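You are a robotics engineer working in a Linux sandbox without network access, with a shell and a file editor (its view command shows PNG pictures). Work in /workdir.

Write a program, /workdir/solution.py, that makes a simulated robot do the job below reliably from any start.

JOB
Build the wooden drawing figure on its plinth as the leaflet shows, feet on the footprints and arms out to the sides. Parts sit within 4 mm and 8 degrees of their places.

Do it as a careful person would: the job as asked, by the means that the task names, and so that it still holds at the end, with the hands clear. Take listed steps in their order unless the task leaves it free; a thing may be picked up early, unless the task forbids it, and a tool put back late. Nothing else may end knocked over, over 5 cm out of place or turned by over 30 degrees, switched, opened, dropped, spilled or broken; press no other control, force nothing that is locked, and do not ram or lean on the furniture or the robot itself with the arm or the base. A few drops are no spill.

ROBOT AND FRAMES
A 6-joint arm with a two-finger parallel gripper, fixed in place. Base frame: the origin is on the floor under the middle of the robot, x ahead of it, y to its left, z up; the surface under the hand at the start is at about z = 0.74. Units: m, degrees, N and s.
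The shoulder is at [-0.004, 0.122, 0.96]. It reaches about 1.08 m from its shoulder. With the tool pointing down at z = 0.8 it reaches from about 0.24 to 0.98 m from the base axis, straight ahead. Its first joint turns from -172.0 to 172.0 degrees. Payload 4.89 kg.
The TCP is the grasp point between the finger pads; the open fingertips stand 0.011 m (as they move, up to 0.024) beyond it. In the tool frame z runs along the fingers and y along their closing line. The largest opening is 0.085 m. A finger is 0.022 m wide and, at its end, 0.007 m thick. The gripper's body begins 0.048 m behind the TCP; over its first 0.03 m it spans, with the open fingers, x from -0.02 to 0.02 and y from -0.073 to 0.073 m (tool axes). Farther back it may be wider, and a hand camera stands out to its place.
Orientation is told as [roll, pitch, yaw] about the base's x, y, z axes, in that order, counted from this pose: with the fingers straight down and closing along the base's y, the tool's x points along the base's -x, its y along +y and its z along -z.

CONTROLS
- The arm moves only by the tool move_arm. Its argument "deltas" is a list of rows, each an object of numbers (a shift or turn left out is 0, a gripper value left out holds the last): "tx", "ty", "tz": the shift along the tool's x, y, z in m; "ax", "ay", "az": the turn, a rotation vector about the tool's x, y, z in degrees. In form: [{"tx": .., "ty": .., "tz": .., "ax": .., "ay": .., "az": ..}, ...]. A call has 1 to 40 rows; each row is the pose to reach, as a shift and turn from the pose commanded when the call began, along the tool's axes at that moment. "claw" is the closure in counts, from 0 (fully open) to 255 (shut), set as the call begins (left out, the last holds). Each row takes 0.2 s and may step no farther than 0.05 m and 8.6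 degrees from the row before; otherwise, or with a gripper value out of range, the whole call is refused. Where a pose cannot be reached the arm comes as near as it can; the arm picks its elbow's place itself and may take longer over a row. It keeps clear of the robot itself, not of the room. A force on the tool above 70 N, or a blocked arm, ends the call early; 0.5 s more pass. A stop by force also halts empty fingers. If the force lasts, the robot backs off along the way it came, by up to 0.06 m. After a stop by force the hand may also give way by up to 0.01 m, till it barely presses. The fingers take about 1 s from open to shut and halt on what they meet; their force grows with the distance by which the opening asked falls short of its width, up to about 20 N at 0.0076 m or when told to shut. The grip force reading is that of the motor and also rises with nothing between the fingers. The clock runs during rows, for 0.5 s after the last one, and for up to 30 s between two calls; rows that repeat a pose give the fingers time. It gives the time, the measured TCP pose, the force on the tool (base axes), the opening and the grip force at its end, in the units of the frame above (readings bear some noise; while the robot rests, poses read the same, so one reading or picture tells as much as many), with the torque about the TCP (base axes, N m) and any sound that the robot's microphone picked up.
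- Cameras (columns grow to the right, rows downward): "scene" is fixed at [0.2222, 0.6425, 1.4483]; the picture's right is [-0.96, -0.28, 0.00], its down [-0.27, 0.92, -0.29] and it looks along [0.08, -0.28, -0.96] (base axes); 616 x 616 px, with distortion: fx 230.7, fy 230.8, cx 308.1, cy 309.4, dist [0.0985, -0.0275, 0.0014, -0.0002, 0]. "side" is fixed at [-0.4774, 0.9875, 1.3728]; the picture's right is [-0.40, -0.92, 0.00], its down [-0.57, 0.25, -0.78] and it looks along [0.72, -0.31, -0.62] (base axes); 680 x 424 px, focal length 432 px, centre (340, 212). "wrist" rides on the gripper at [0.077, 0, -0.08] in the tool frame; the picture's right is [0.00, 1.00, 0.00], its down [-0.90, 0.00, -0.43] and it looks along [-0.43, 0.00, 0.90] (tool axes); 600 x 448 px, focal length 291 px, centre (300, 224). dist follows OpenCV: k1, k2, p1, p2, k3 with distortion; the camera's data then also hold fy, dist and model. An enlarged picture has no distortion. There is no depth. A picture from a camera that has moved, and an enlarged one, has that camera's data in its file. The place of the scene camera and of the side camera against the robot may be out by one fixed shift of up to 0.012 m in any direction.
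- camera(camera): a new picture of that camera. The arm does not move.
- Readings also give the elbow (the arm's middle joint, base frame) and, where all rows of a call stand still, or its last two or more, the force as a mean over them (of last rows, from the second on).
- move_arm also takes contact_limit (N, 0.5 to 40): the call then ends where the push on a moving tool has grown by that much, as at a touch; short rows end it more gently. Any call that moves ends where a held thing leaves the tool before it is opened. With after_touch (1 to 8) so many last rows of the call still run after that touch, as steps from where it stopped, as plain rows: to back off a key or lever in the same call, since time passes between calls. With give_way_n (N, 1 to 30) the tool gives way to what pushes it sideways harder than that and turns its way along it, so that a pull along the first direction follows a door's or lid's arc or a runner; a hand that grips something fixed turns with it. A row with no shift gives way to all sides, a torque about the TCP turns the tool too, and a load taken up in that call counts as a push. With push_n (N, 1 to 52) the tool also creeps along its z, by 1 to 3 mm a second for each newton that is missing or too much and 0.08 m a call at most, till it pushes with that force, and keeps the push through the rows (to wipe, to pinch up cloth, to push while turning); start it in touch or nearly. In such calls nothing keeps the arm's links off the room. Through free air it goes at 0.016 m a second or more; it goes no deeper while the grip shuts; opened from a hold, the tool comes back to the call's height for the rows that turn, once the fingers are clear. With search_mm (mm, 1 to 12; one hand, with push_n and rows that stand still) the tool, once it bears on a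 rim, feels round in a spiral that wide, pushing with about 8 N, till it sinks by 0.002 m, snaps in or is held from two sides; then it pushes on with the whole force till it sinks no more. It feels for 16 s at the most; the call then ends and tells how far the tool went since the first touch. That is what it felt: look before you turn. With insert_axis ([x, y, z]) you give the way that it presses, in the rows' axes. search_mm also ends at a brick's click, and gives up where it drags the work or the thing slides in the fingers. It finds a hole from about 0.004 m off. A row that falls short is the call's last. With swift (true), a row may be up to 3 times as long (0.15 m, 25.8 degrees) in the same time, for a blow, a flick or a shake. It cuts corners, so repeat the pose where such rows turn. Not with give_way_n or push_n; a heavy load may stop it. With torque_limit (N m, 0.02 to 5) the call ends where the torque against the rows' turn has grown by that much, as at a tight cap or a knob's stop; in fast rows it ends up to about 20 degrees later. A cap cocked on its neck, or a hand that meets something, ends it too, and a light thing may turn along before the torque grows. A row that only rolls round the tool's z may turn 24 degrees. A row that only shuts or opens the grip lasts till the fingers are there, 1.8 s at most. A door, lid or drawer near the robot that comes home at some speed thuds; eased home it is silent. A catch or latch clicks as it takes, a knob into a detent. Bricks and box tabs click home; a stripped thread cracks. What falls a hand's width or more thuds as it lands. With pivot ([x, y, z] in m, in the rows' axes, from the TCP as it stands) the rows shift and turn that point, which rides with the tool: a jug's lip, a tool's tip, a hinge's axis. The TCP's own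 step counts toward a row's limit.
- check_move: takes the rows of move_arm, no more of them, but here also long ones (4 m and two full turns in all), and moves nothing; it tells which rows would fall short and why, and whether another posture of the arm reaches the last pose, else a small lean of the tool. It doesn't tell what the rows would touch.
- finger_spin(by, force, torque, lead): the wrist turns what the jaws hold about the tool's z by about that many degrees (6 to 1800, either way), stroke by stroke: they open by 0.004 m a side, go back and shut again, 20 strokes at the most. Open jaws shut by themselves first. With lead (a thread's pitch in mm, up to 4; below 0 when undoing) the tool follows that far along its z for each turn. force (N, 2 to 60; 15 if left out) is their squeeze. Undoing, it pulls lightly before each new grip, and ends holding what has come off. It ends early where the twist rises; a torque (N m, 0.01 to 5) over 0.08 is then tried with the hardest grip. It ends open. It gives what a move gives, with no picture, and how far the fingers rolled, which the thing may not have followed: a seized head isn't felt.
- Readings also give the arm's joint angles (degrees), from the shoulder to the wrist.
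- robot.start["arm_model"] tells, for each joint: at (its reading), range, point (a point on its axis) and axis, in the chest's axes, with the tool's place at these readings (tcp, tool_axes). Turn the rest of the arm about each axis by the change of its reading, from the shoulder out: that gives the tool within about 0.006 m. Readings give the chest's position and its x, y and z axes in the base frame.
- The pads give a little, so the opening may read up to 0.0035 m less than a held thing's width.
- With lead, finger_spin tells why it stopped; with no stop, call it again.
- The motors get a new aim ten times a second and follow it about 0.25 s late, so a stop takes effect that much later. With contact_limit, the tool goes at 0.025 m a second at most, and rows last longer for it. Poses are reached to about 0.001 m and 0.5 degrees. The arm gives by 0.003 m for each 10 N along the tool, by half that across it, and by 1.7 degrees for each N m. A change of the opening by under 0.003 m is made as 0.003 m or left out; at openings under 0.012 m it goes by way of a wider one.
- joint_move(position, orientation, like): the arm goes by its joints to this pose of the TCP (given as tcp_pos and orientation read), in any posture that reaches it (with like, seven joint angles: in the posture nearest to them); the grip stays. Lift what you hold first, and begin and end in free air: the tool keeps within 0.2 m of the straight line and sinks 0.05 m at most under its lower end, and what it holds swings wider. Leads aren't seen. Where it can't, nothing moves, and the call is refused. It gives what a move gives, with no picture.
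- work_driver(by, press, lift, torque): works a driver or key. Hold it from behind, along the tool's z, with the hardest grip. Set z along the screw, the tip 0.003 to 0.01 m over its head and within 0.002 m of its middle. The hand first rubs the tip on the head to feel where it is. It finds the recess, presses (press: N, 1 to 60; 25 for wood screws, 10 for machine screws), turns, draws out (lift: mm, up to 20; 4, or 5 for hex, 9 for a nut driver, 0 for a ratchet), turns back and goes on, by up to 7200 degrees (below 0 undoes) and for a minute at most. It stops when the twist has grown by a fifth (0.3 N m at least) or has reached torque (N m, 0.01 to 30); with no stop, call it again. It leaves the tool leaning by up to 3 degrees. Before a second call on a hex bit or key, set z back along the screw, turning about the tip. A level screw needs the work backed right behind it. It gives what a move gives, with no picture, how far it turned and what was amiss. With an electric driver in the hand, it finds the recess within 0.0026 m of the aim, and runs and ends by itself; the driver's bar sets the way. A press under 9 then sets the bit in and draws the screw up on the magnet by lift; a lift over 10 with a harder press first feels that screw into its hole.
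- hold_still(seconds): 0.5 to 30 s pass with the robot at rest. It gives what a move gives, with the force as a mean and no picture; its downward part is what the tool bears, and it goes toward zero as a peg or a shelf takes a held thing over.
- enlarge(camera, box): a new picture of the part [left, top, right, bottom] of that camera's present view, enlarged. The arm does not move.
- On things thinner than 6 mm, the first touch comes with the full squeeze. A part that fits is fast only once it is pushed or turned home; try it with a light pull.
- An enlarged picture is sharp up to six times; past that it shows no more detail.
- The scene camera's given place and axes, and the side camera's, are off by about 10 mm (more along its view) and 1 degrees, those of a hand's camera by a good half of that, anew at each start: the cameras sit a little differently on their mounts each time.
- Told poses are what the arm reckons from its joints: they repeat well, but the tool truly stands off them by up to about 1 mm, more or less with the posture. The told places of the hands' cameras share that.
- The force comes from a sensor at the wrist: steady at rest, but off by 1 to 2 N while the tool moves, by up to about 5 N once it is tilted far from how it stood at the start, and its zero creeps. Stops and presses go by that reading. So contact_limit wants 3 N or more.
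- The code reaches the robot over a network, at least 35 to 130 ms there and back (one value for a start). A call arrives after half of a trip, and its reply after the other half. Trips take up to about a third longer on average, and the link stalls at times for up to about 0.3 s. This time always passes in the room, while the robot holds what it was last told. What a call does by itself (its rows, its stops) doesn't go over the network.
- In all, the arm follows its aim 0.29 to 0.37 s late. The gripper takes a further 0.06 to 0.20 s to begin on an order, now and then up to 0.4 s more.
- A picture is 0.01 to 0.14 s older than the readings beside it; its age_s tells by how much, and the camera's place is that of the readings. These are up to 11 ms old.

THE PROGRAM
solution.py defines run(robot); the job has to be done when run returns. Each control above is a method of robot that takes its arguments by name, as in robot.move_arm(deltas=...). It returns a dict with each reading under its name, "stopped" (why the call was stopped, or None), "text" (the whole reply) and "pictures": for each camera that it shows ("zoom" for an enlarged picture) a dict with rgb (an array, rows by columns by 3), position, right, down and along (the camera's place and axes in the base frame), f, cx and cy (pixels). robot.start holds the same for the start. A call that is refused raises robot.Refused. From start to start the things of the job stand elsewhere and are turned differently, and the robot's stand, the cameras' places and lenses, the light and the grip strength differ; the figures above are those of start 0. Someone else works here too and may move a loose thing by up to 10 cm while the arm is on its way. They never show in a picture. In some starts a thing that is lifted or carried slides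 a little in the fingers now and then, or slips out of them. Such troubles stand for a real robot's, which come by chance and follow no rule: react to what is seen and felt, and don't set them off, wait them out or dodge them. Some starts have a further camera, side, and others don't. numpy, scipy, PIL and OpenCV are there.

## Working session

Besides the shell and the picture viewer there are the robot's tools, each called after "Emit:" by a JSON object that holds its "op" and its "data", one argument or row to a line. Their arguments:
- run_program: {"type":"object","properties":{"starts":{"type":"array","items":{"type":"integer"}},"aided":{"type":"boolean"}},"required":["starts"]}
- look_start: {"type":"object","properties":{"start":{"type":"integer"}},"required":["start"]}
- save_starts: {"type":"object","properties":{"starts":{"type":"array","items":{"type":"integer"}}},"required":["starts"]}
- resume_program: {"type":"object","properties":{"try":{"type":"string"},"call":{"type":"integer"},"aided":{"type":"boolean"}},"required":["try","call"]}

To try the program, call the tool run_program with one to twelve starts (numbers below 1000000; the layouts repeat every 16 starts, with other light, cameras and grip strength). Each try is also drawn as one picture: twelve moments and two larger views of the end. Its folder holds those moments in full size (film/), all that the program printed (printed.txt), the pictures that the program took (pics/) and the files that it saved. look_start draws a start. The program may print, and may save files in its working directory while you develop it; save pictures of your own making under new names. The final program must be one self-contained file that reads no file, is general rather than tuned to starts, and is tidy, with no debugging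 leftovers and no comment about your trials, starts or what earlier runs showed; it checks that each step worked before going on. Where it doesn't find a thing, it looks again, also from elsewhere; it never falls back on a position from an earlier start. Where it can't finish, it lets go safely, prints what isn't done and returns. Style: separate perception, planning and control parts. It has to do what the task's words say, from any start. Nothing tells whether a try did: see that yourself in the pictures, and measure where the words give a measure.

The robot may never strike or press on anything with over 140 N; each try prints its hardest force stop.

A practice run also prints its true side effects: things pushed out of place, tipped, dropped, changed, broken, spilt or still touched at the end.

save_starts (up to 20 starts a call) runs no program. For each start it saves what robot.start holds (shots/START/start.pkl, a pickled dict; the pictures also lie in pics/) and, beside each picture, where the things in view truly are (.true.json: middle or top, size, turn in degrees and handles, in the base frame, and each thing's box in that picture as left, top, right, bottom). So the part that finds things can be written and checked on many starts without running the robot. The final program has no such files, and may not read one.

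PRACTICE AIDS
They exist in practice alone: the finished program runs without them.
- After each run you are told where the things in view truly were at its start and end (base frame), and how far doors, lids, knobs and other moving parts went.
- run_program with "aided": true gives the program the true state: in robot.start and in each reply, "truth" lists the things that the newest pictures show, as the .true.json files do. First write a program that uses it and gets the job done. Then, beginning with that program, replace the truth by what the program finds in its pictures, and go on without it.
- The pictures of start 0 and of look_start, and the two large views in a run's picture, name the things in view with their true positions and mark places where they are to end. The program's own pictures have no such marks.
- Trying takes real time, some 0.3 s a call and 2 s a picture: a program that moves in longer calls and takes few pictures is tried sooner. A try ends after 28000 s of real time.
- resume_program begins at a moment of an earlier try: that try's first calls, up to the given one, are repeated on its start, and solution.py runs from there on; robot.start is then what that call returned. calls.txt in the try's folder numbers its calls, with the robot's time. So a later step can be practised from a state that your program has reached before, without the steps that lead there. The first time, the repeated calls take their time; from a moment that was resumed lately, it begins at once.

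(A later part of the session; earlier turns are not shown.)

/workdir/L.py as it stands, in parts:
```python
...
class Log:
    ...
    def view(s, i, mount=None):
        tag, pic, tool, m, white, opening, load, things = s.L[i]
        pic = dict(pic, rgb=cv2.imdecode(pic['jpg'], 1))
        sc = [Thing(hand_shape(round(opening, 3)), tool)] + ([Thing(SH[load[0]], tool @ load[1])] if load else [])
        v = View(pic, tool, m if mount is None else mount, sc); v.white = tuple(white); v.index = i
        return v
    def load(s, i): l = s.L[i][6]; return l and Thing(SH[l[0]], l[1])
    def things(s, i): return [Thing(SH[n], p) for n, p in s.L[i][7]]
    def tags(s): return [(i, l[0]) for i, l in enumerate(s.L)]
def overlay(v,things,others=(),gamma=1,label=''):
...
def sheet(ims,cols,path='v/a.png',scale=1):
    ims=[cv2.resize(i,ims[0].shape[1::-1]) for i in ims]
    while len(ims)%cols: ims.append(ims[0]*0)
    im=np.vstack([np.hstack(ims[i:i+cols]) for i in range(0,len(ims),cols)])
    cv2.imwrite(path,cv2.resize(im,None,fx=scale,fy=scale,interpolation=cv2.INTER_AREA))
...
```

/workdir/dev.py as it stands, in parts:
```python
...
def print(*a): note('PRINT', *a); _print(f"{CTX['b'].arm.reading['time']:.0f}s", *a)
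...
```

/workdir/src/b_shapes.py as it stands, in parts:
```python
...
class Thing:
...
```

Emit:
{"op": "run_program", "data": {
  "starts": [123,125,126,127,134]
}}

```text
start 123: the program ran to its end; ended at 811 s after 449 calls; force stops 0; side effects: none; picture: runs/026_start123/film.png
truly, at the start (base frame, m): wooden foot middle [0.111, 0.561, 0.757], turned -144.0 degrees; wooden foot middle [-0.088, 0.901, 0.757], turned 135.0 degrees; wooden shin middle [0.263, 0.409, 0.775], turned 1.0 degrees; wooden shin middle [0.292, 0.752, 0.775], turned 7.0 degrees; wooden thigh middle [0.312, 0.439, 0.779], turned -117.0 degrees; wooden thigh middle [0.244, 0.459, 0.779], turned -174.0 degrees; wooden pelvis middle [0.088, 0.852, 0.767], turned 106.0 degrees; wooden chest middle [-0.058, 0.708, 0.779], turned 84.0 degrees; wooden head middle [0.456, 0.572, 0.76], turned 125.0 degrees; wooden upper arm middle [0.006, 0.664, 0.753], turned 33.0 degrees; wooden upper arm middle [0.187, 0.55, 0.753], turned -145.0 degrees; wooden forearm middle [0.309, 0.542, 0.787], turned -47.0 degrees; wooden forearm middle [0.389, 0.545, 0.787], turned -47.0 degrees; figure plinth middle [0.131, 0.71, 0.755], turned -45.0 degrees; peg board middle [0.313, 0.582, 0.751], turned -47.0 degrees; leaflet middle [0.349, 0.875, 0.873], turned -46.0 degrees
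truly, at the end (base frame, m): wooden foot middle [0.14, 0.698, 0.777], turned -45.0 degrees; wooden foot middle [0.119, 0.72, 0.777], turned -46.0 degrees; wooden shin middle [0.126, 0.727, 0.818], turned -120.0 degrees; wooden shin middle [0.146, 0.705, 0.818], turned 126.0 degrees; wooden thigh middle [0.146, 0.705, 0.882], turned 49.0 degrees; wooden thigh middle [0.126, 0.727, 0.882], turned 156.0 degrees; wooden pelvis middle [0.137, 0.716, 0.938], turned -48.0 degrees; wooden chest middle [0.137, 0.716, 0.993], turned 134.0 degrees; wooden head middle [0.136, 0.716, 1.042], turned 5.0 degrees; wooden upper arm middle [0.18, 0.672, 1.002], turned -45.0 degrees; wooden upper arm middle [0.093, 0.759, 1.002], turned 136.0 degrees; wooden forearm middle [0.071, 0.78, 1.036], turned 135.0 degrees; wooden forearm middle [0.201, 0.65, 1.036], turned 135.0 degrees
138s Trouble: the foot is not where it was.
811s The figure is built.

start 125: the program ran to its end; ended at 1235 s after 691 calls; force stops 0; side effects: none; picture: runs/026_start125/film.png
truly, at the start (base frame, m): wooden foot middle [0.049, 0.926, 0.757], turned 109.0 degrees; wooden foot middle [0.054, 0.802, 0.757], turned -94.0 degrees; wooden shin middle [0.417, 0.53, 0.775], turned -51.0 degrees; wooden shin middle [0.214, 0.589, 0.775], turned -155.0 degrees; wooden thigh middle [0.136, 0.891, 0.779], turned -137.0 degrees; wooden thigh middle [0.459, 0.569, 0.779], turned 110.0 degrees; wooden pelvis middle [0.29, 0.885, 0.767], turned -152.0 degrees; wooden chest middle [0.095, 0.697, 0.779], turned -33.0 degrees; wooden head middle [0.016, 0.745, 0.76], turned 36.0 degrees; wooden upper arm middle [0.213, 0.942, 0.753], turned 122.0 degrees; wooden upper arm middle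 [0.292, 0.523, 0.753], turned -35.0 degrees; wooden forearm middle [0.382, 0.65, 0.787], turned -37.0 degrees; wooden forearm middle [0.46, 0.667, 0.787], turned -37.0 degrees
truly, at the end (base frame, m): wooden foot middle [0.189, 0.79, 0.777], turned -45.0 degrees; wooden foot middle [0.211, 0.769, 0.777], turned -44.0 degrees; wooden shin middle [0.196, 0.797, 0.818], turned 85.0 degrees; wooden shin middle [0.218, 0.776, 0.818], turned 58.0 degrees; wooden thigh middle [0.196, 0.797, 0.882], turned 178.0 degrees; wooden thigh middle [0.217, 0.776, 0.882], turned -142.0 degrees; wooden pelvis middle [0.207, 0.786, 0.938], turned 135.0 degrees; wooden chest middle [0.208, 0.786, 0.993], turned -45.0 degrees; wooden head middle [0.208, 0.786, 1.042], turned -28.0 degrees; wooden upper arm middle [0.165, 0.83, 1.002], turned 133.0 degrees; wooden upper arm middle [0.251, 0.743, 1.002], turned -44.0 degrees; wooden forearm middle [0.144, 0.852, 1.036], turned 137.0 degrees; wooden forearm middle [0.273, 0.722, 1.036], turned 134.0 degrees
207s Trouble: the foot slipped out of the fingers.
530s Trouble: the thigh slipped out of the fingers.
728s Trouble: something has come to lie beside the pelvis.
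993s The right upper arm has slid in the fingers.
1235s The figure is built.

start 126: the program ran to its end; ended at 737 s after 427 calls; force stops 0; side effects: none; picture: runs/026_start126/film.png
truly, at the start (base frame, m): wooden foot middle [0.179, 0.417, 0.757], turned -6.0 degrees; wooden foot middle [0.285, 0.71, 0.757], turned 3.0 degrees; wooden shin middle [0.519, 0.428, 0.775], turned 159.0 degrees; wooden shin middle [0.327, 0.329, 0.775], turned 139.0 degrees; wooden thigh middle [0.191, 0.783, 0.779], turned -174.0 degrees; wooden thigh middle [0.502, 0.551, 0.779], turned -113.0 degrees; wooden pelvis middle [0.053, 0.726, 0.767], turned 55.0 degrees; wooden chest middle [-0.072, 0.764, 0.779], turned -145.0 degrees; wooden head middle [0.154, 0.856, 0.76], turned -143.0 degrees; wooden upper arm middle [0.062, 0.589, 0.753], turned -105.0 degrees; wooden upper arm middle [0.336, 0.645, 0.753], turned 140.0 degrees; wooden forearm middle [0.354, 0.45, 0.787], turned -43.0 degrees; wooden forearm middle [0.434, 0.457, 0.787], turned -43.0 degrees; figure plinth middle [0.201, 0.64, 0.755], turned -45.0 degrees
truly, at the end (base frame, m): wooden foot middle [0.189, 0.649, 0.777], turned -46.0 degrees; wooden foot middle [0.211, 0.628, 0.777], turned -45.0 degrees; wooden shin middle [0.196, 0.655, 0.818], turned -141.0 degrees; wooden shin middle [0.218, 0.635, 0.818], turned 123.0 degrees; wooden thigh middle [0.196, 0.655, 0.882], turned -69.0 degrees; wooden thigh middle [0.217, 0.635, 0.882], turned -53.0 degrees; wooden pelvis middle [0.207, 0.646, 0.938], turned -44.0 degrees; wooden chest middle [0.207, 0.646, 0.993], turned -45.0 degrees; wooden head middle [0.207, 0.646, 1.042], turned -8.0 degrees; wooden upper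 arm middle [0.164, 0.69, 1.002], turned 135.0 degrees; wooden upper arm middle [0.25, 0.602, 1.002], turned -45.0 degrees; wooden forearm middle [0.272, 0.581, 1.036], turned -45.0 degrees; wooden forearm middle [0.142, 0.712, 1.036], turned -46.0 degrees; figure plinth middle [0.201, 0.64, 0.755], turned -45.0 degrees; peg board middle [0.356, 0.489, 0.751], turned -43.0 degrees
736s The figure is built.

start 127: the program ran to its end; ended at 967 s after 528 calls; force stops 0; side effects: none; picture: runs/026_start127/film.png
truly, at the start (base frame, m): wooden foot middle [0.442, 0.569, 0.757], turned -58.0 degrees; wooden foot middle [0.421, 0.354, 0.757], turned 148.0 degrees; wooden shin middle [0.694, 0.11, 0.775], turned -178.0 degrees; wooden shin middle [0.537, 0.005, 0.775], turned 83.0 degrees; wooden thigh middle [0.716, 0.29, 0.779], turned 68.0 degrees; wooden thigh middle [0.703, 0.159, 0.779], turned -9.0 degrees; wooden pelvis middle [0.711, 0.41, 0.767], turned 19.0 degrees; wooden chest middle [0.573, 0.492, 0.779], turned -142.0 degrees; wooden head middle [0.614, 0.073, 0.772], turned -78.0 degrees; wooden upper arm middle [0.411, 0.121, 0.753], turned 124.0 degrees; wooden upper arm middle [0.506, 0.153, 0.753], turned -148.0 degrees; wooden forearm middle [0.594, 0.118, 0.787], turned -90.0 degrees; wooden forearm middle [0.654, 0.065, 0.787], turned -90.0 degrees; peg board middle [0.624, 0.144, 0.751], turned -90.0 degrees
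truly, at the end (base frame, m): wooden foot middle [0.592, 0.375, 0.777], turned -90.0 degrees; wooden foot middle [0.593, 0.345, 0.777], turned -89.0 degrees; wooden shin middle [0.602, 0.375, 0.818], turned -148.0 degrees; wooden shin middle [0.603, 0.345, 0.818], turned -159.0 degrees; wooden thigh middle [0.603, 0.345, 0.882], turned -97.0 degrees; wooden thigh middle [0.602, 0.375, 0.882], turned 169.0 degrees; wooden pelvis middle [0.603, 0.36, 0.938], turned -88.0 degrees; wooden chest middle [0.603, 0.36, 0.993], turned 89.0 degrees; wooden head middle [0.603, 0.36, 1.042], turned 43.0 degrees; wooden upper arm middle [0.603, 0.298, 1.002], turned -90.0 degrees; wooden upper arm middle [0.604, 0.421, 1.002], turned 90.0 degrees; wooden forearm middle [0.602, 0.268, 1.036], turned 90.0 degrees; wooden forearm middle [0.604, 0.452, 1.036], turned -90.0 degrees; figure plinth middle [0.595, 0.36, 0.755], turned -90.0 degrees; peg board middle [0.624, 0.144, 0.751], turned -90.0 degrees
223s Trouble: the shin slipped out of the fingers.
710s The left upper arm has slid in the fingers.
888s The left forearm has slid in the fingers.
967s The figure is built.

start 134: the program ran to its end; ended at 1000 s after 537 calls; force stops 0; side effects: none; picture: runs/026_start134/film.png
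truly, at the start (base frame, m): wooden foot middle [0.175, 0.869, 0.757], turned 42.0 degrees; wooden foot middle [0.092, 0.672, 0.757], turned 81.0 degrees; wooden shin middle [0.259, 0.63, 0.749], turned 103.0 degrees; wooden shin middle [0.547, 0.561, 0.775], turned 149.0 degrees; wooden thigh middle [0.113, 0.753, 0.779], turned -121.0 degrees; wooden thigh middle [0.43, 0.742, 0.751], turned -47.0 degrees; wooden pelvis middle [0.216, 0.552, 0.767], turned -47.0 degrees; wooden chest middle [0.112, 0.961, 0.779], turned -66.0 degrees; wooden head middle [0.294, 0.502, 0.76], turned 140.0 degrees; wooden upper arm middle [0.221, 0.912, 0.753], turned 160.0 degrees; wooden upper arm middle [0.366, 0.438, 0.753], turned -165.0 degrees; wooden forearm middle [0.411, 0.603, 0.787], turned -35.0 degrees; wooden forearm middle [0.489, 0.622, 0.787], turned -35.0 degrees; peg board middle [0.407, 0.642, 0.751], turned -35.0 degrees; figure plinth middle [0.237, 0.746, 0.755], turned -45.0 degrees
truly, at the end (base frame, m): wooden foot middle [0.246, 0.734, 0.777], turned -45.0 degrees; wooden foot middle [0.225, 0.755, 0.777], turned -45.0 degrees; wooden shin middle [0.253, 0.74, 0.818], turned 147.0 degrees; wooden shin middle [0.232, 0.762, 0.818], turned -22.0 degrees; wooden thigh middle [0.232, 0.762, 0.882], turned 149.0 degrees; wooden thigh middle [0.253, 0.74, 0.882], turned -77.0 degrees; wooden pelvis middle [0.243, 0.751, 0.938], turned -46.0 degrees; wooden chest middle [0.243, 0.75, 0.993], turned 135.0 degrees; wooden head middle [0.243, 0.751, 1.042], turned 64.0 degrees; wooden upper arm middle [0.199, 0.794, 1.002], turned 135.0 degrees; wooden upper arm middle [0.286, 0.707, 1.002], turned -46.0 degrees; wooden forearm middle [0.178, 0.816,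 1.036], turned 135.0 degrees; wooden forearm middle [0.307, 0.685, 1.037], turned 136.0 degrees
263s Trouble: the foot slipped out of the fingers.
1000s The figure is built.
```

View /workdir/runs/026_start125/film.png

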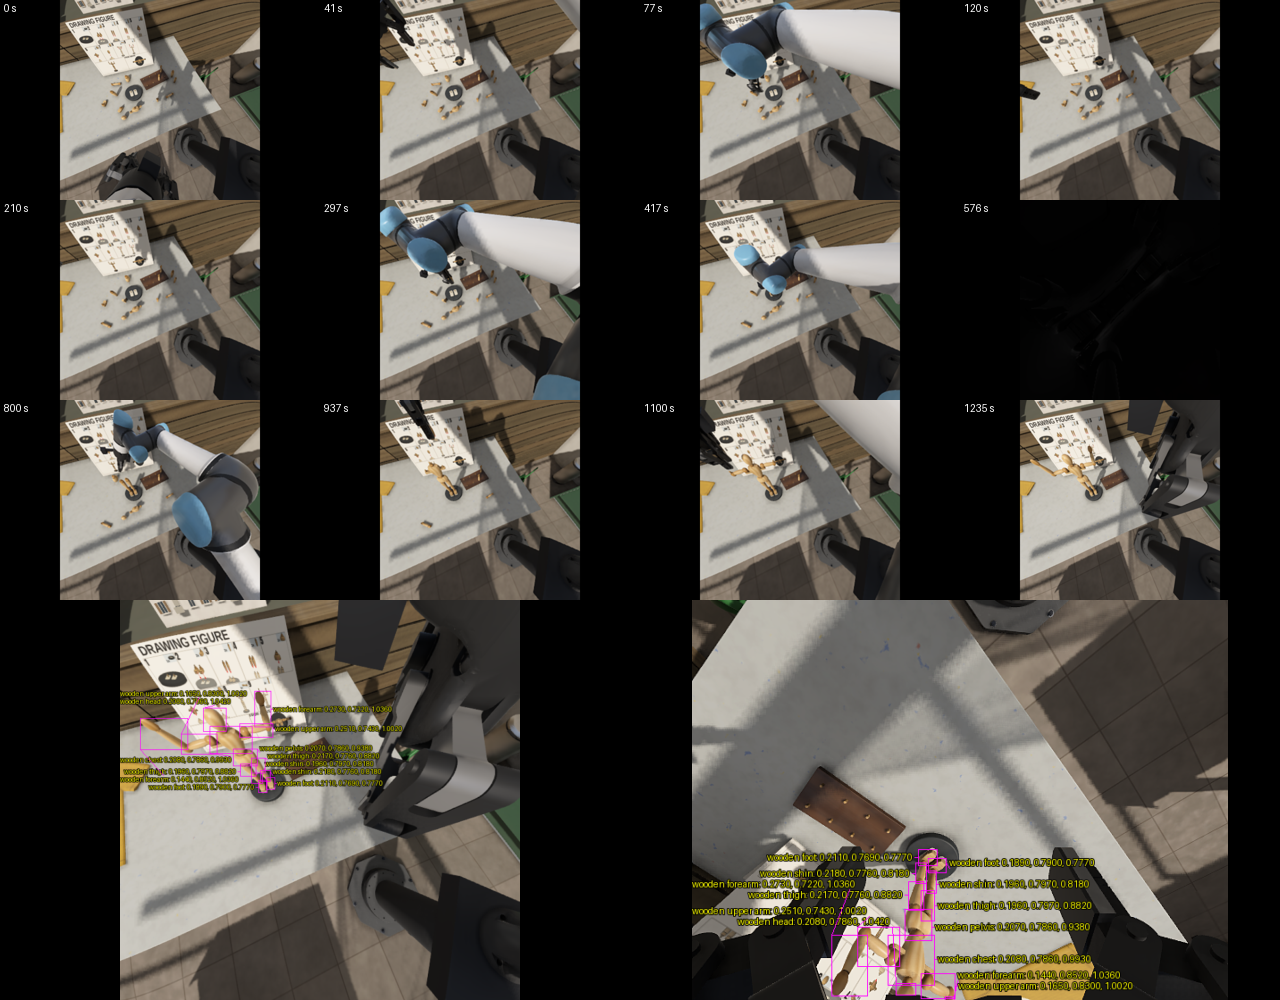

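```bash
cd /workdir; for s in 125 127 134 123; do echo "--- $s"; grep "=====\|PRINT\|SLID\|STOP\|OTHERWISE\|gone\|stray\|SHORT\|RSS" runs/026_start$s/notes.txt | cut -c1-175; done
```

```text
--- 125
[28|5]   SHORT [-309.84  345.29 1149.94] rv [159.64 -83.16   0.  ] [-258.5  394.4 1150.1] rv [-136.46  117.37   -0.22] time: 28.2
[29|5]   SHORT [-309.84  345.29 1149.94] rv [175.75  38.91   0.  ] [-260.6  392.  1150. ] rv [ 140.93 -111.9     0.34] time: 29.3
[30|5]   SHORT [-305.63  349.8  1149.95] rv [133.87 120.3    0.  ] [-263.1  389.6 1150.2] rv [ 149.11 -100.77    0.35] time: 30.4
[31|5]   SHORT [-309.84  345.29 1149.94] rv [  68.83 -166.32   -0.  ] [-265.5  387.6 1150.1] rv [ 145.87 -105.4     0.35] time: 31.3
[126|70] ===== stage upper arm [0.21 0.94 0.75] cost 3.52 lean 20 -> 20 w 0.016100000000000003 to [-0.07  0.8   0.74]
[184|74]   STOP stopped in row 11: the force on the tool changed by as much  [] 0.0155 [-64.8 827.9 768.9] [0.2 1.  1.4]
[188|74] ===== right foot [0.06 0.8  0.75] cost 1.19 lean 0 -> 0 w 0.042100000000000005 to [0.2  0.8  0.76]
[207|78]   STOP stopped in row 5: the held thing left the tool; the commande [] 0.0 [ 97.3 798.6 824.9] [-0.3  0.7  0.6]
[207|78] PRINT Trouble: the foot slipped out of the fingers.
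[270|98] ===== right foot [0.05 0.93 0.75] cost 1.82 lean 10 -> 9 w 0.042100000000000005 to [0.2  0.8  0.76]
[306|104]   STOP stopped in row 10: the force on the tool changed by as much  [] 0.0418 [187.9 792.5 796.6] [-0.3 -0.5  1.7]
[325|109] ===== stage foot [0.12 0.81 0.76] cost 4.37 lean 20 -> 50 w 0.0209 to [0.04 0.85 0.74]
[364|114]   STOP stopped in row 11: the force on the tool changed by as much  [] 0.0208 [ 52.9 835.2 770.7] [-0.6 -0.6  1.2]
[368|114] ===== left foot [0.03 0.85 0.75] cost 0.44 lean 0 -> 0 w 0.042100000000000005 to [0.22 0.78 0.76]
[403|121]   STOP stopped in row 9: the force on the tool changed by as much a [] 0.0418 [210.3 769.6 793.9] [-0.8  0.4  0.1]
[423|126] ===== right shin [0.42 0.53 0.77] cost 0.00 lean 0 -> 0 w 0.0183 to [0.2  0.8  0.78]
[464|135] ===== left shin [0.21 0.59 0.77] cost 0.01 lean 0 -> 0 w 0.0183 to [0.22 0.78 0.78]
[507|144] ===== right thigh [0.46 0.57 0.78] cost 0.00 lean 0 -> 0 w 0.024 to [0.2  0.8  0.84]
[530|148]   STOP stopped in row 25: the held thing left the tool; the command ['heard: thud'] 0.0 [322.4 633.7 937.5] [-1.   0.2  1.3]
[530|148] PRINT Trouble: the thigh slipped out of the fingers.
[599|171] ===== right thigh [0.14 0.89 0.78] cost 0.45 lean 0 -> 0 w 0.024 to [0.2  0.8  0.84]
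[636|179] ===== stage thigh [0.3  0.58 0.75] cost 3.84 lean 20 -> 65 w 0.024 to [0.19 0.61 0.74]
[668|184]   STOP stopped in row 13: the force on the tool changed by as much  [] 0.0232 [210.2 603.3 787.3] [-1.3 -1.7 -0.2]
[672|184] ===== left thigh [0.19 0.61 0.78] cost 0.06 lean 0 -> 0 w 0.024 to [0.22 0.78 0.84]
[719|193] ===== pelvis [0.29 0.89 0.76] cost 1.74 lean 10 -> 9 w 0.032600000000000004 to [0.21 0.79 0.91]
[728|196] stray 195
[728|196] PRINT Trouble: something has come to lie beside the pelvis.
[778|208] gone pelvis [0.29 0.89 0.76]
[792|216] ===== stage pelvis [0.25 0.97 0.76] cost 7.22 lean 30 -> 30 w 0.0228 to [0.05 0.87 0.74]
[823|220]   STOP stopped in row 10: the force on the tool changed by as much  [] 0.0223 [ 56.3 866.5 798.6] [1.  0.5 1.7]
[827|220] ===== pelvis [0.05 0.87 0.76] cost 0.17 lean 0 -> 0 w 0.032600000000000004 to [0.21 0.79 0.91]
[864|229] ===== chest [0.1  0.7  0.77] cost 0.01 lean 0 -> 0 w 0.0332 to [0.21 0.79 0.95]
[907|238] ===== head [0.02 0.74 0.76] cost 0.36 lean 0 -> 0 w 0.0293 to [0.21 0.79 1.02]
[954|247] ===== right upper arm [0.29 0.52 0.75] cost 1.22 lean 0 -> 0 w 0.016100000000000003 to [0.18 0.81 0.99]
[993|254]   SLID 253 [-0.17  0.54 -0.52] rv [13.74 -1.53 -1.45] 0.77 128
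[993|254] PRINT The right upper arm has slid in the fingers.
[1012|255]   STOP stopped in row 14: the force on the tool changed by as much  [] 0.0155 [ 33.9 826.5 767.5] [0.08 0.61 4.37]
[1016|255] ===== right upper arm [-0.07  0.83  0.75] cost 2.02 lean 0 -> 0 w 0.016100000000000003 to [0.18 0.81 0.99]
[1050|264] ===== left upper arm [0.03 0.83 0.75] cost 1.69 lean 0 -> 5 w 0.016100000000000003 to [0.23 0.76 0.99]
[1101|275] ===== right forearm [0.38 0.65 0.78] cost 2.29 lean 20 -> 15 w 0.009000000000000001 to [0.15 0.85 1.  ]
[1169|286] ===== left forearm [0.46 0.67 0.78] cost 0.17 lean 0 -> 6 w 0.009000000000000001 to [0.27 0.72 1.  ]
[1235|298] PRINT The figure is built.
[1235|298] RSS 466 cpu 159
--- 127
[93|62] ===== right foot [0.44 0.57 0.75] cost 0.40 lean 0 -> 0 w 0.042100000000000005 to [0.6  0.37 0.76]
[162|70] ===== left foot [0.42 0.35 0.75] cost 0.41 lean 0 -> 0 w 0.042100000000000005 to [0.6  0.35 0.76]
[200|79] ===== right shin [0.54 0.   0.77] cost 0.00 lean 0 -> 0 w 0.0183 to [0.6  0.38 0.78]
[223|83]   STOP stopped in row 24: the held thing left the tool; the command [] 0.0 [622.3 269.9 875.6] [ 0.3 -0.7  0.3]
[223|83] PRINT Trouble: the shin slipped out of the fingers.
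[287|100] ===== right shin [0.69 0.11 0.77] cost 0.01 lean 0 -> 0 w 0.0183 to [0.6  0.38 0.78]
[326|108] ===== stage shin [0.61 0.28 0.76] cost 5.63 lean 10 -> 56 w 0.016800000000000002 to [0.46 0.55 0.74]
[356|113]   SLID 112 [0.43 0.14 0.52] rv [-0.38 -3.45  0.03] 0.76 146
[362|113]   STOP stopped in row 11: the force on the tool changed by as much  [] 0.0166 [453.3 541.9 806.2] [0.2 1.9 1.3]
[366|113] ===== left shin [0.46 0.55 0.77] cost 0.00 lean 0 -> 0 w 0.0183 to [0.6  0.34 0.78]
[406|122] ===== right thigh [0.7  0.16 0.78] cost 0.01 lean 0 -> 0 w 0.024 to [0.6  0.38 0.84]
[448|131] ===== left thigh [0.72 0.29 0.78] cost 0.04 lean 0 -> 0 w 0.024 to [0.6  0.34 0.84]
[494|140] ===== pelvis [0.71 0.41 0.76] cost 2.70 lean 20 -> 19 w 0.032600000000000004 to [0.6  0.36 0.91]
[533|149] ===== chest [0.57 0.49 0.77] cost 0.01 lean 0 -> 0 w 0.0332 to [0.6  0.36 0.96]
[579|158] ===== head [0.61 0.07 0.77] cost 0.01 lean 0 -> 0 w 0.0293 to [0.6  0.36 1.02]
[628|167] ===== right upper arm [0.51 0.15 0.75] cost 0.42 lean 0 -> 0 w 0.016100000000000003 to [0.6  0.4  0.99]
[673|176] ===== left upper arm [0.41 0.12 0.75] cost 0.50 lean 0 -> 4 w 0.016100000000000003 to [0.6  0.33 1.  ]
[710|183]   SLID 182 [-0.02 -0.44 -0.07] rv [-14.49  -1.62  -0.27] 0.88 126
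[710|183] PRINT The left upper arm has slid in the fingers.
[724|184]   SLID 183 [-0.13  0.15  0.1 ] rv [ 6.08 -0.41  0.32] 0.89 131
[734|184] ===== left upper arm [0.5  0.51 0.75] cost 0.86 lean 0 -> 4 w 0.016100000000000003 to [0.6  0.33 1.  ]
[783|195] ===== right forearm [0.65 0.06 0.78] cost 0.14 lean 0 -> 5 w 0.009000000000000001 to [0.6  0.45 1.  ]
[853|208] ===== left forearm [0.59 0.12 0.78] cost 0.13 lean 0 -> 5 w 0.009000000000000001 to [0.6  0.27 1.  ]
[888|215]   SLID 214 [-0.   -0.08 -4.5 ] rv [ 0.07 -2.04 -0.18] 0.82 69
[888|215] PRINT The left forearm has slid in the fingers.
[903|216]   STOP stopped in row 6: the force on the tool changed by as much a [] 0.0085 [503.9 513.5 810.3] [0.6 0.2 1.9]
[908|216] ===== left forearm [0.5  0.51 0.77] cost 0.31 lean 0 -> 6 w 0.009000000000000001 to [0.6  0.27 1.  ]
[967|228] PRINT The figure is built.
[967|228] RSS 463 cpu 137
--- 134
[99|62] ===== stage chest [0.11 0.96 0.77] cost 2.00 lean 20 -> 19 w 0.0332 to [0.   0.74 0.74]
[159|66]   STOP stopped in row 11: the force on the tool changed by as much  [] 0.0329 [  0.9 743.1 790.1] [ 0.6  0.1 -0.1]
[163|66] ===== stage upper arm [0.22 0.91 0.75] cost 3.51 lean 10 -> 10 w 0.0692 to [0.38 0.51 0.74]
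[194|71]   STOP stopped in row 12: the force on the tool changed by as much  [] 0.0696 [363.4 524.8 760.7] [0.6 0.3 0.9]
[198|71] ===== right foot [0.09 0.67 0.75] cost 0.39 lean 0 -> 0 w 0.042100000000000005 to [0.23 0.76 0.76]
[241|80] ===== left foot [0.17 0.87 0.75] cost 0.41 lean 0 -> 0 w 0.042100000000000005 to [0.25 0.74 0.76]
[263|84]   STOP stopped in row 7: the held thing left the tool; the commande [] 0.0192 [175.1 868.8 795.9] [-0.19  0.49 -0.07]
[263|84] PRINT Trouble: the foot slipped out of the fingers.
[338|102] ===== left foot [0.17 0.86 0.75] cost 1.20 lean 0 -> 0 w 0.042100000000000005 to [0.25 0.74 0.76]
[377|110] ===== right shin [0.55 0.56 0.77] cost 0.00 lean 0 -> 0 w 0.0183 to [0.23 0.76 0.78]
[420|119] ===== stage shin [0.26 0.63 0.75] cost 4.28 lean 20 -> 65 w 0.0183 to [0.1  0.62 0.74]
[449|124]   STOP stopped in row 10: the force on the tool changed by as much  [] 0.0185 [121.3 627.7 780. ] [-2.  -0.3  2.2]
[453|124] ===== left shin [0.1  0.62 0.77] cost 0.01 lean 0 -> 0 w 0.0183 to [0.25 0.74 0.78]
[494|133] ===== right thigh [0.11 0.75 0.78] cost 0.01 lean 0 -> 0 w 0.024 to [0.23 0.76 0.84]
[533|142] ===== stage thigh [0.43 0.74 0.75] cost 0.47 lean 0 -> 0 w 0.024 to [0.08 0.59 0.75]
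[563|147]   STOP stopped in row 9: the force on the tool changed by as much a [] 0.0229 [101.1 628.8 766.6] [0.  0.8 0.4]
[568|147] ===== stage thigh [0.1  0.62 0.75] cost 3.90 lean 20 -> 65 w 0.024 to [0.08 0.66 0.74]
[603|152]   STOP stopped in row 10: the force on the tool changed by as much  [] 0.0233 [ 98.7 658.6 789.5] [-1.5  0.4  2.3]
[607|152] ===== left thigh [0.08 0.66 0.78] cost 0.05 lean 0 -> 0 w 0.024 to [0.25 0.74 0.84]
[656|161] ===== pelvis [0.22 0.55 0.76] cost 0.14 lean 0 -> 0 w 0.032600000000000004 to [0.24 0.75 0.91]
[694|170] ===== chest [0.   0.74 0.77] cost 0.00 lean 0 -> 0 w 0.0332 to [0.24 0.75 0.95]
[737|179] ===== head [0.29 0.5  0.76] cost 0.00 lean 0 -> 0 w 0.0293 to [0.24 0.75 1.02]
[780|188] ===== right upper arm [0.36 0.52 0.75] cost 0.41 lean 0 -> 0 w 0.016100000000000003 to [0.22 0.78 0.99]
[825|197] ===== left upper arm [0.37 0.44 0.75] cost 0.53 lean 0 -> 5 w 0.016100000000000003 to [0.27 0.73 1.  ]
[878|208] ===== right forearm [0.41 0.6  0.78] cost 1.73 lean 10 -> 4 w 0.009000000000000001 to [0.18 0.81 1.  ]
[935|219] ===== left forearm [0.49 0.62 0.78] cost 0.14 lean 0 -> 5 w 0.009000000000000001 to [0.3  0.69 1.  ]
[1000|231] PRINT The figure is built.
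[1000|231] RSS 467 cpu 142
--- 123
[99|62] ===== right foot [0.11 0.56 0.75] cost 0.37 lean 0 -> 0 w 0.042100000000000005 to [0.13 0.73 0.76]
[138|64] PRINT Trouble: the foot is not where it was.
[204|79] ===== right foot [-0.09  0.9   0.75] cost 1.46 lean 0 -> 0 w 0.042100000000000005 to [0.13 0.73 0.76]
[246|87] ===== left foot [0.17 0.62 0.75] cost 1.47 lean 0 -> 0 w 0.042100000000000005 to [0.15 0.71 0.76]
[284|96] ===== right shin [0.26 0.41 0.77] cost 0.00 lean 0 -> 0 w 0.0183 to [0.13 0.73 0.78]
[326|105] ===== left shin [0.29 0.75 0.77] cost 0.02 lean 0 -> 0 w 0.0183 to [0.15 0.7  0.78]
[369|114] ===== right thigh [0.24 0.46 0.78] cost 0.00 lean 0 -> 0 w 0.024 to [0.13 0.73 0.84]
[409|123] ===== left thigh [0.31 0.44 0.78] cost 0.08 lean 0 -> 0 w 0.024 to [0.15 0.7  0.84]
[454|132] ===== pelvis [0.09 0.85 0.76] cost 0.20 lean 0 -> 0 w 0.032600000000000004 to [0.14 0.72 0.91]
[502|141] ===== chest [-0.06  0.71  0.77] cost 0.01 lean 0 -> 0 w 0.0332 to [0.14 0.71 0.96]
[539|150] ===== head [0.46 0.57 0.76] cost 0.01 lean 0 -> 0 w 0.0293 to [0.14 0.71 1.02]
[580|159] ===== right upper arm [0.19 0.55 0.75] cost 0.40 lean 0 -> 0 w 0.016100000000000003 to [0.11 0.74 0.99]
[625|168] ===== left upper arm [0.   0.66 0.75] cost 1.16 lean 0 -> 0 w 0.016100000000000003 to [0.16 0.69 0.99]
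[680|179] ===== right forearm [0.31 0.54 0.78] cost 0.87 lean 10 -> 4 w 0.009000000000000001 to [0.07 0.78 1.  ]
[741|190] ===== left forearm [0.39 0.54 0.78] cost 0.14 lean 0 -> 5 w 0.009000000000000001 to [0.2  0.65 1.  ]
[811|202] PRINT The figure is built.
[811|202] RSS 466 cpu 114
```

```bash
cd /workdir && sed -n 1,12p runs/026_start125/notes.txt | cut -c1-200; awk -F'[][|]' '$2>=270 && $2<=425' runs/026_start125/notes.txt | grep -v ident | cut -c1-200; cat > q.py <<'E'
from L import *
g=Log('026_start125')
print(g.tags()[:12])
sheet([overlay(g.view(i),[],label=str(i)) for i in range(9)],3,scale=.7)
sheet([overlay(g.view(i),g.things(i)+([Thing(g.load(i).shape,g.L[i][2]@g.load(i).pose)] if g.load(i) else []),label=str(i)) for i in (101,102,103,104,105,106,107,108,120,121,122,123)],3,'v/b.png',scale=.8)
E
python3 q.py
```

```text
[28|5]   SHORT [-309.84  345.29 1149.94] rv [159.64 -83.16   0.  ] [-258.5  394.4 1150.1] rv [-136.46  117.37   -0.22] time: 28.2
tcp_pos: [-0.2585, 0.3944, 1.1501]
orientation: [-0.1, 0.1, 98.6]
contact_force: [0.7, 0.5, 1.1]
ft_torque: [-0.08, 0.12, -0.02]
opening: 0.0853
grasp_force: 0.1
joint angles: [113.6, -0.3, 0.0, 89.2, 88.7, 90.1, 15.1]
elbow: [0.0551, -0.0051, 1.3851]
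out of reach, approached as far as th
[29|5]   SHORT [-309.84  345.29 1149.94] rv [175.75  38.91   0.  ] [-260.6  392.  1150. ] rv [ 140.93 -111.9     0.34] time: 29.3
tcp_pos: [-0.2606, 0.392, 1.15]
[270|98] found ['foot~']
[270|98] found []
[270|98] ===== right foot [0.05 0.93 0.75] cost 1.82 lean 10 -> 9 w 0.042100000000000005 to [0.2  0.8  0.76]
[279|100]   locate [98, 99] foot [-0.47  0.53 -1.17] [-0.08  0.03  0.13] 0.94 0.97
[282|101]   locate [98, 99, 100] foot [0.03 0.03 0.02] [0.   0.   0.15] 0.95 0.98
[287|101]   grip True 0.0418 0.0421 F [-0.07  0.18  1.16]
[301|103]   fig [101, 102] plinth state [0.02 0.26 0.26] off [0. 0. 0.] rv [0. 0. 0.] 0.77 1488
[303|104]   held 103 [ 0.18  0.5  -0.07] rv [-0.06  0.07 -0.39] 0.98 141
[306|104]   INSERT err [-0.02  0.13  9.49] dF tool [-1.07 -0.51 -0.73]
[306|104]   STOP stopped in row 10: the force on the tool changed by as much  [] 0.0418 [187.9 792.5 796.6] [-0.3 -0.5  1.7]
[312|106]   fig [104, 105] plinth state [-0.05 -0.25 -0.2 ] off [0. 0. 0.] rv [0. 0. 0.] 0.73 1496
[314|107]   held 106 [ 0.09  0.01 -0.11] rv [-0.11  0.04 -0.1 ] 1.0 141
[318|107]   INSERT err [-0.15 -0.35  0.69] dF tool [-1.13  0.2  -1.77]
[318|107]   release F [-0.34  0.    2.64]
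[325|109]   fig [107, 108] right foot state [-0.22  0.01  0.78] off [-0.16 -0.15  0.78] rv [ 0.06  0.09 -0.07] 0.96 385
[325|109] ===== stage foot [0.12 0.81 0.76] cost 4.37 lean 20 -> 50 w 0.0209 to [0.04 0.85 0.74]
[336|111]   locate [109, 110] foot [-0.21 -0.24  1.37] [0.74 1.04 0.45] 0.9 0.92
[340|113]   locate [109, 110, 112] foot [0.01 0.04 0.01] [-0.06 -0.09  0.02] 0.85 0.82
[346|113]   grip True 0.0208 0.0209 F [-1.15 -0.66  1.64]
[359|114]   held 113 [-0.03  0.23  0.48] rv [-0.44 -0.   -0.14] 0.88 132
[364|114]   STOP stopped in row 11: the force on the tool changed by as much  [] 0.0208 [ 52.9 835.2 770.7] [-0.6 -0.6  1.2]
[364|114]   release F [-0.6 -0.6  1.2]
[368|114] ===== left foot [0.03 0.85 0.75] cost 0.44 lean 0 -> 0 w 0.042100000000000005 to [0.22 0.78 0.76]
[380|116]   locate [114, 115] foot [-0.25 -0.04  1.04] [ 0.13  0.05 -0.22] 0.91 0.97
[383|118]   locate [114, 115, 117] foot [-0.06 -0.04  0.03] [ 0.   -0.   -0.13] 0.92 0.96
[388|118]   grip True 0.0418 0.0421 F [-0.9   0.59  0.94]
[398|120]   fig [118, 119] plinth state [-0.23 -0.29 -0.12] off [0. 0. 0.] rv [0. 0. 0.] 0.73 1114
[400|121]   held 120 [-0.02 -0.11  0.25] rv [-0.23 -0.14  0.76] 0.98 146
[403|121]   INSERT err [-0.01  0.49 10.08] dF tool [-0.32  0.18  0.6 ]
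[403|121]   STOP stopped in row 9: the force on the tool changed by as much a [] 0.0418 [210.3 769.6 793.9] [-0.8  0.4  0.1]
[410|123]   fig [121, 122] plinth state [ 0.03  0.08 -0.07] off [0. 0. 0.] rv [0. 0. 0.] 0.75 1097
[412|124]   held 123 [-0.07 -0.02  0.13] rv [ 0.02 -0.1  -0.  ] 0.99 146
[416|124]   INSERT err [-0.06  0.02  1.12] dF tool [ 0.74  1.11 -2.72]
[416|124]   release F [-0.69 -0.53  3.59]
[423|126]   fig [124, 125] left foot state [ 0.01 -0.2   1.45] off [ 0.15 -0.13  1.45] rv [ 0.03 -0.07  0.84] 0.88 407
[423|126] ===== right shin [0.42 0.53 0.77] cost 0.00 lean 0 -> 0 w 0.0183 to [0.2  0.8  0.78]
[(0, 'find_plinth/first_look/advance'), (1, 'find_plinth/first_look/advance'), (2, 'find_plinth/first_look/advance'), (3, 'find_plinth/first_look/advance'), (4, 'find_plinth/first_look/advance'), (5, 'find_plinth/first_look/advance'), (6, 'find_plinth/first_look/advance'), (7, 'first_look/advance/build'), (8, 'first_look/advance/build'), (9, 'first_look/advance/build'), (10, 'first_look/advance/build'), (11, 'first_look/advance/build')]
```

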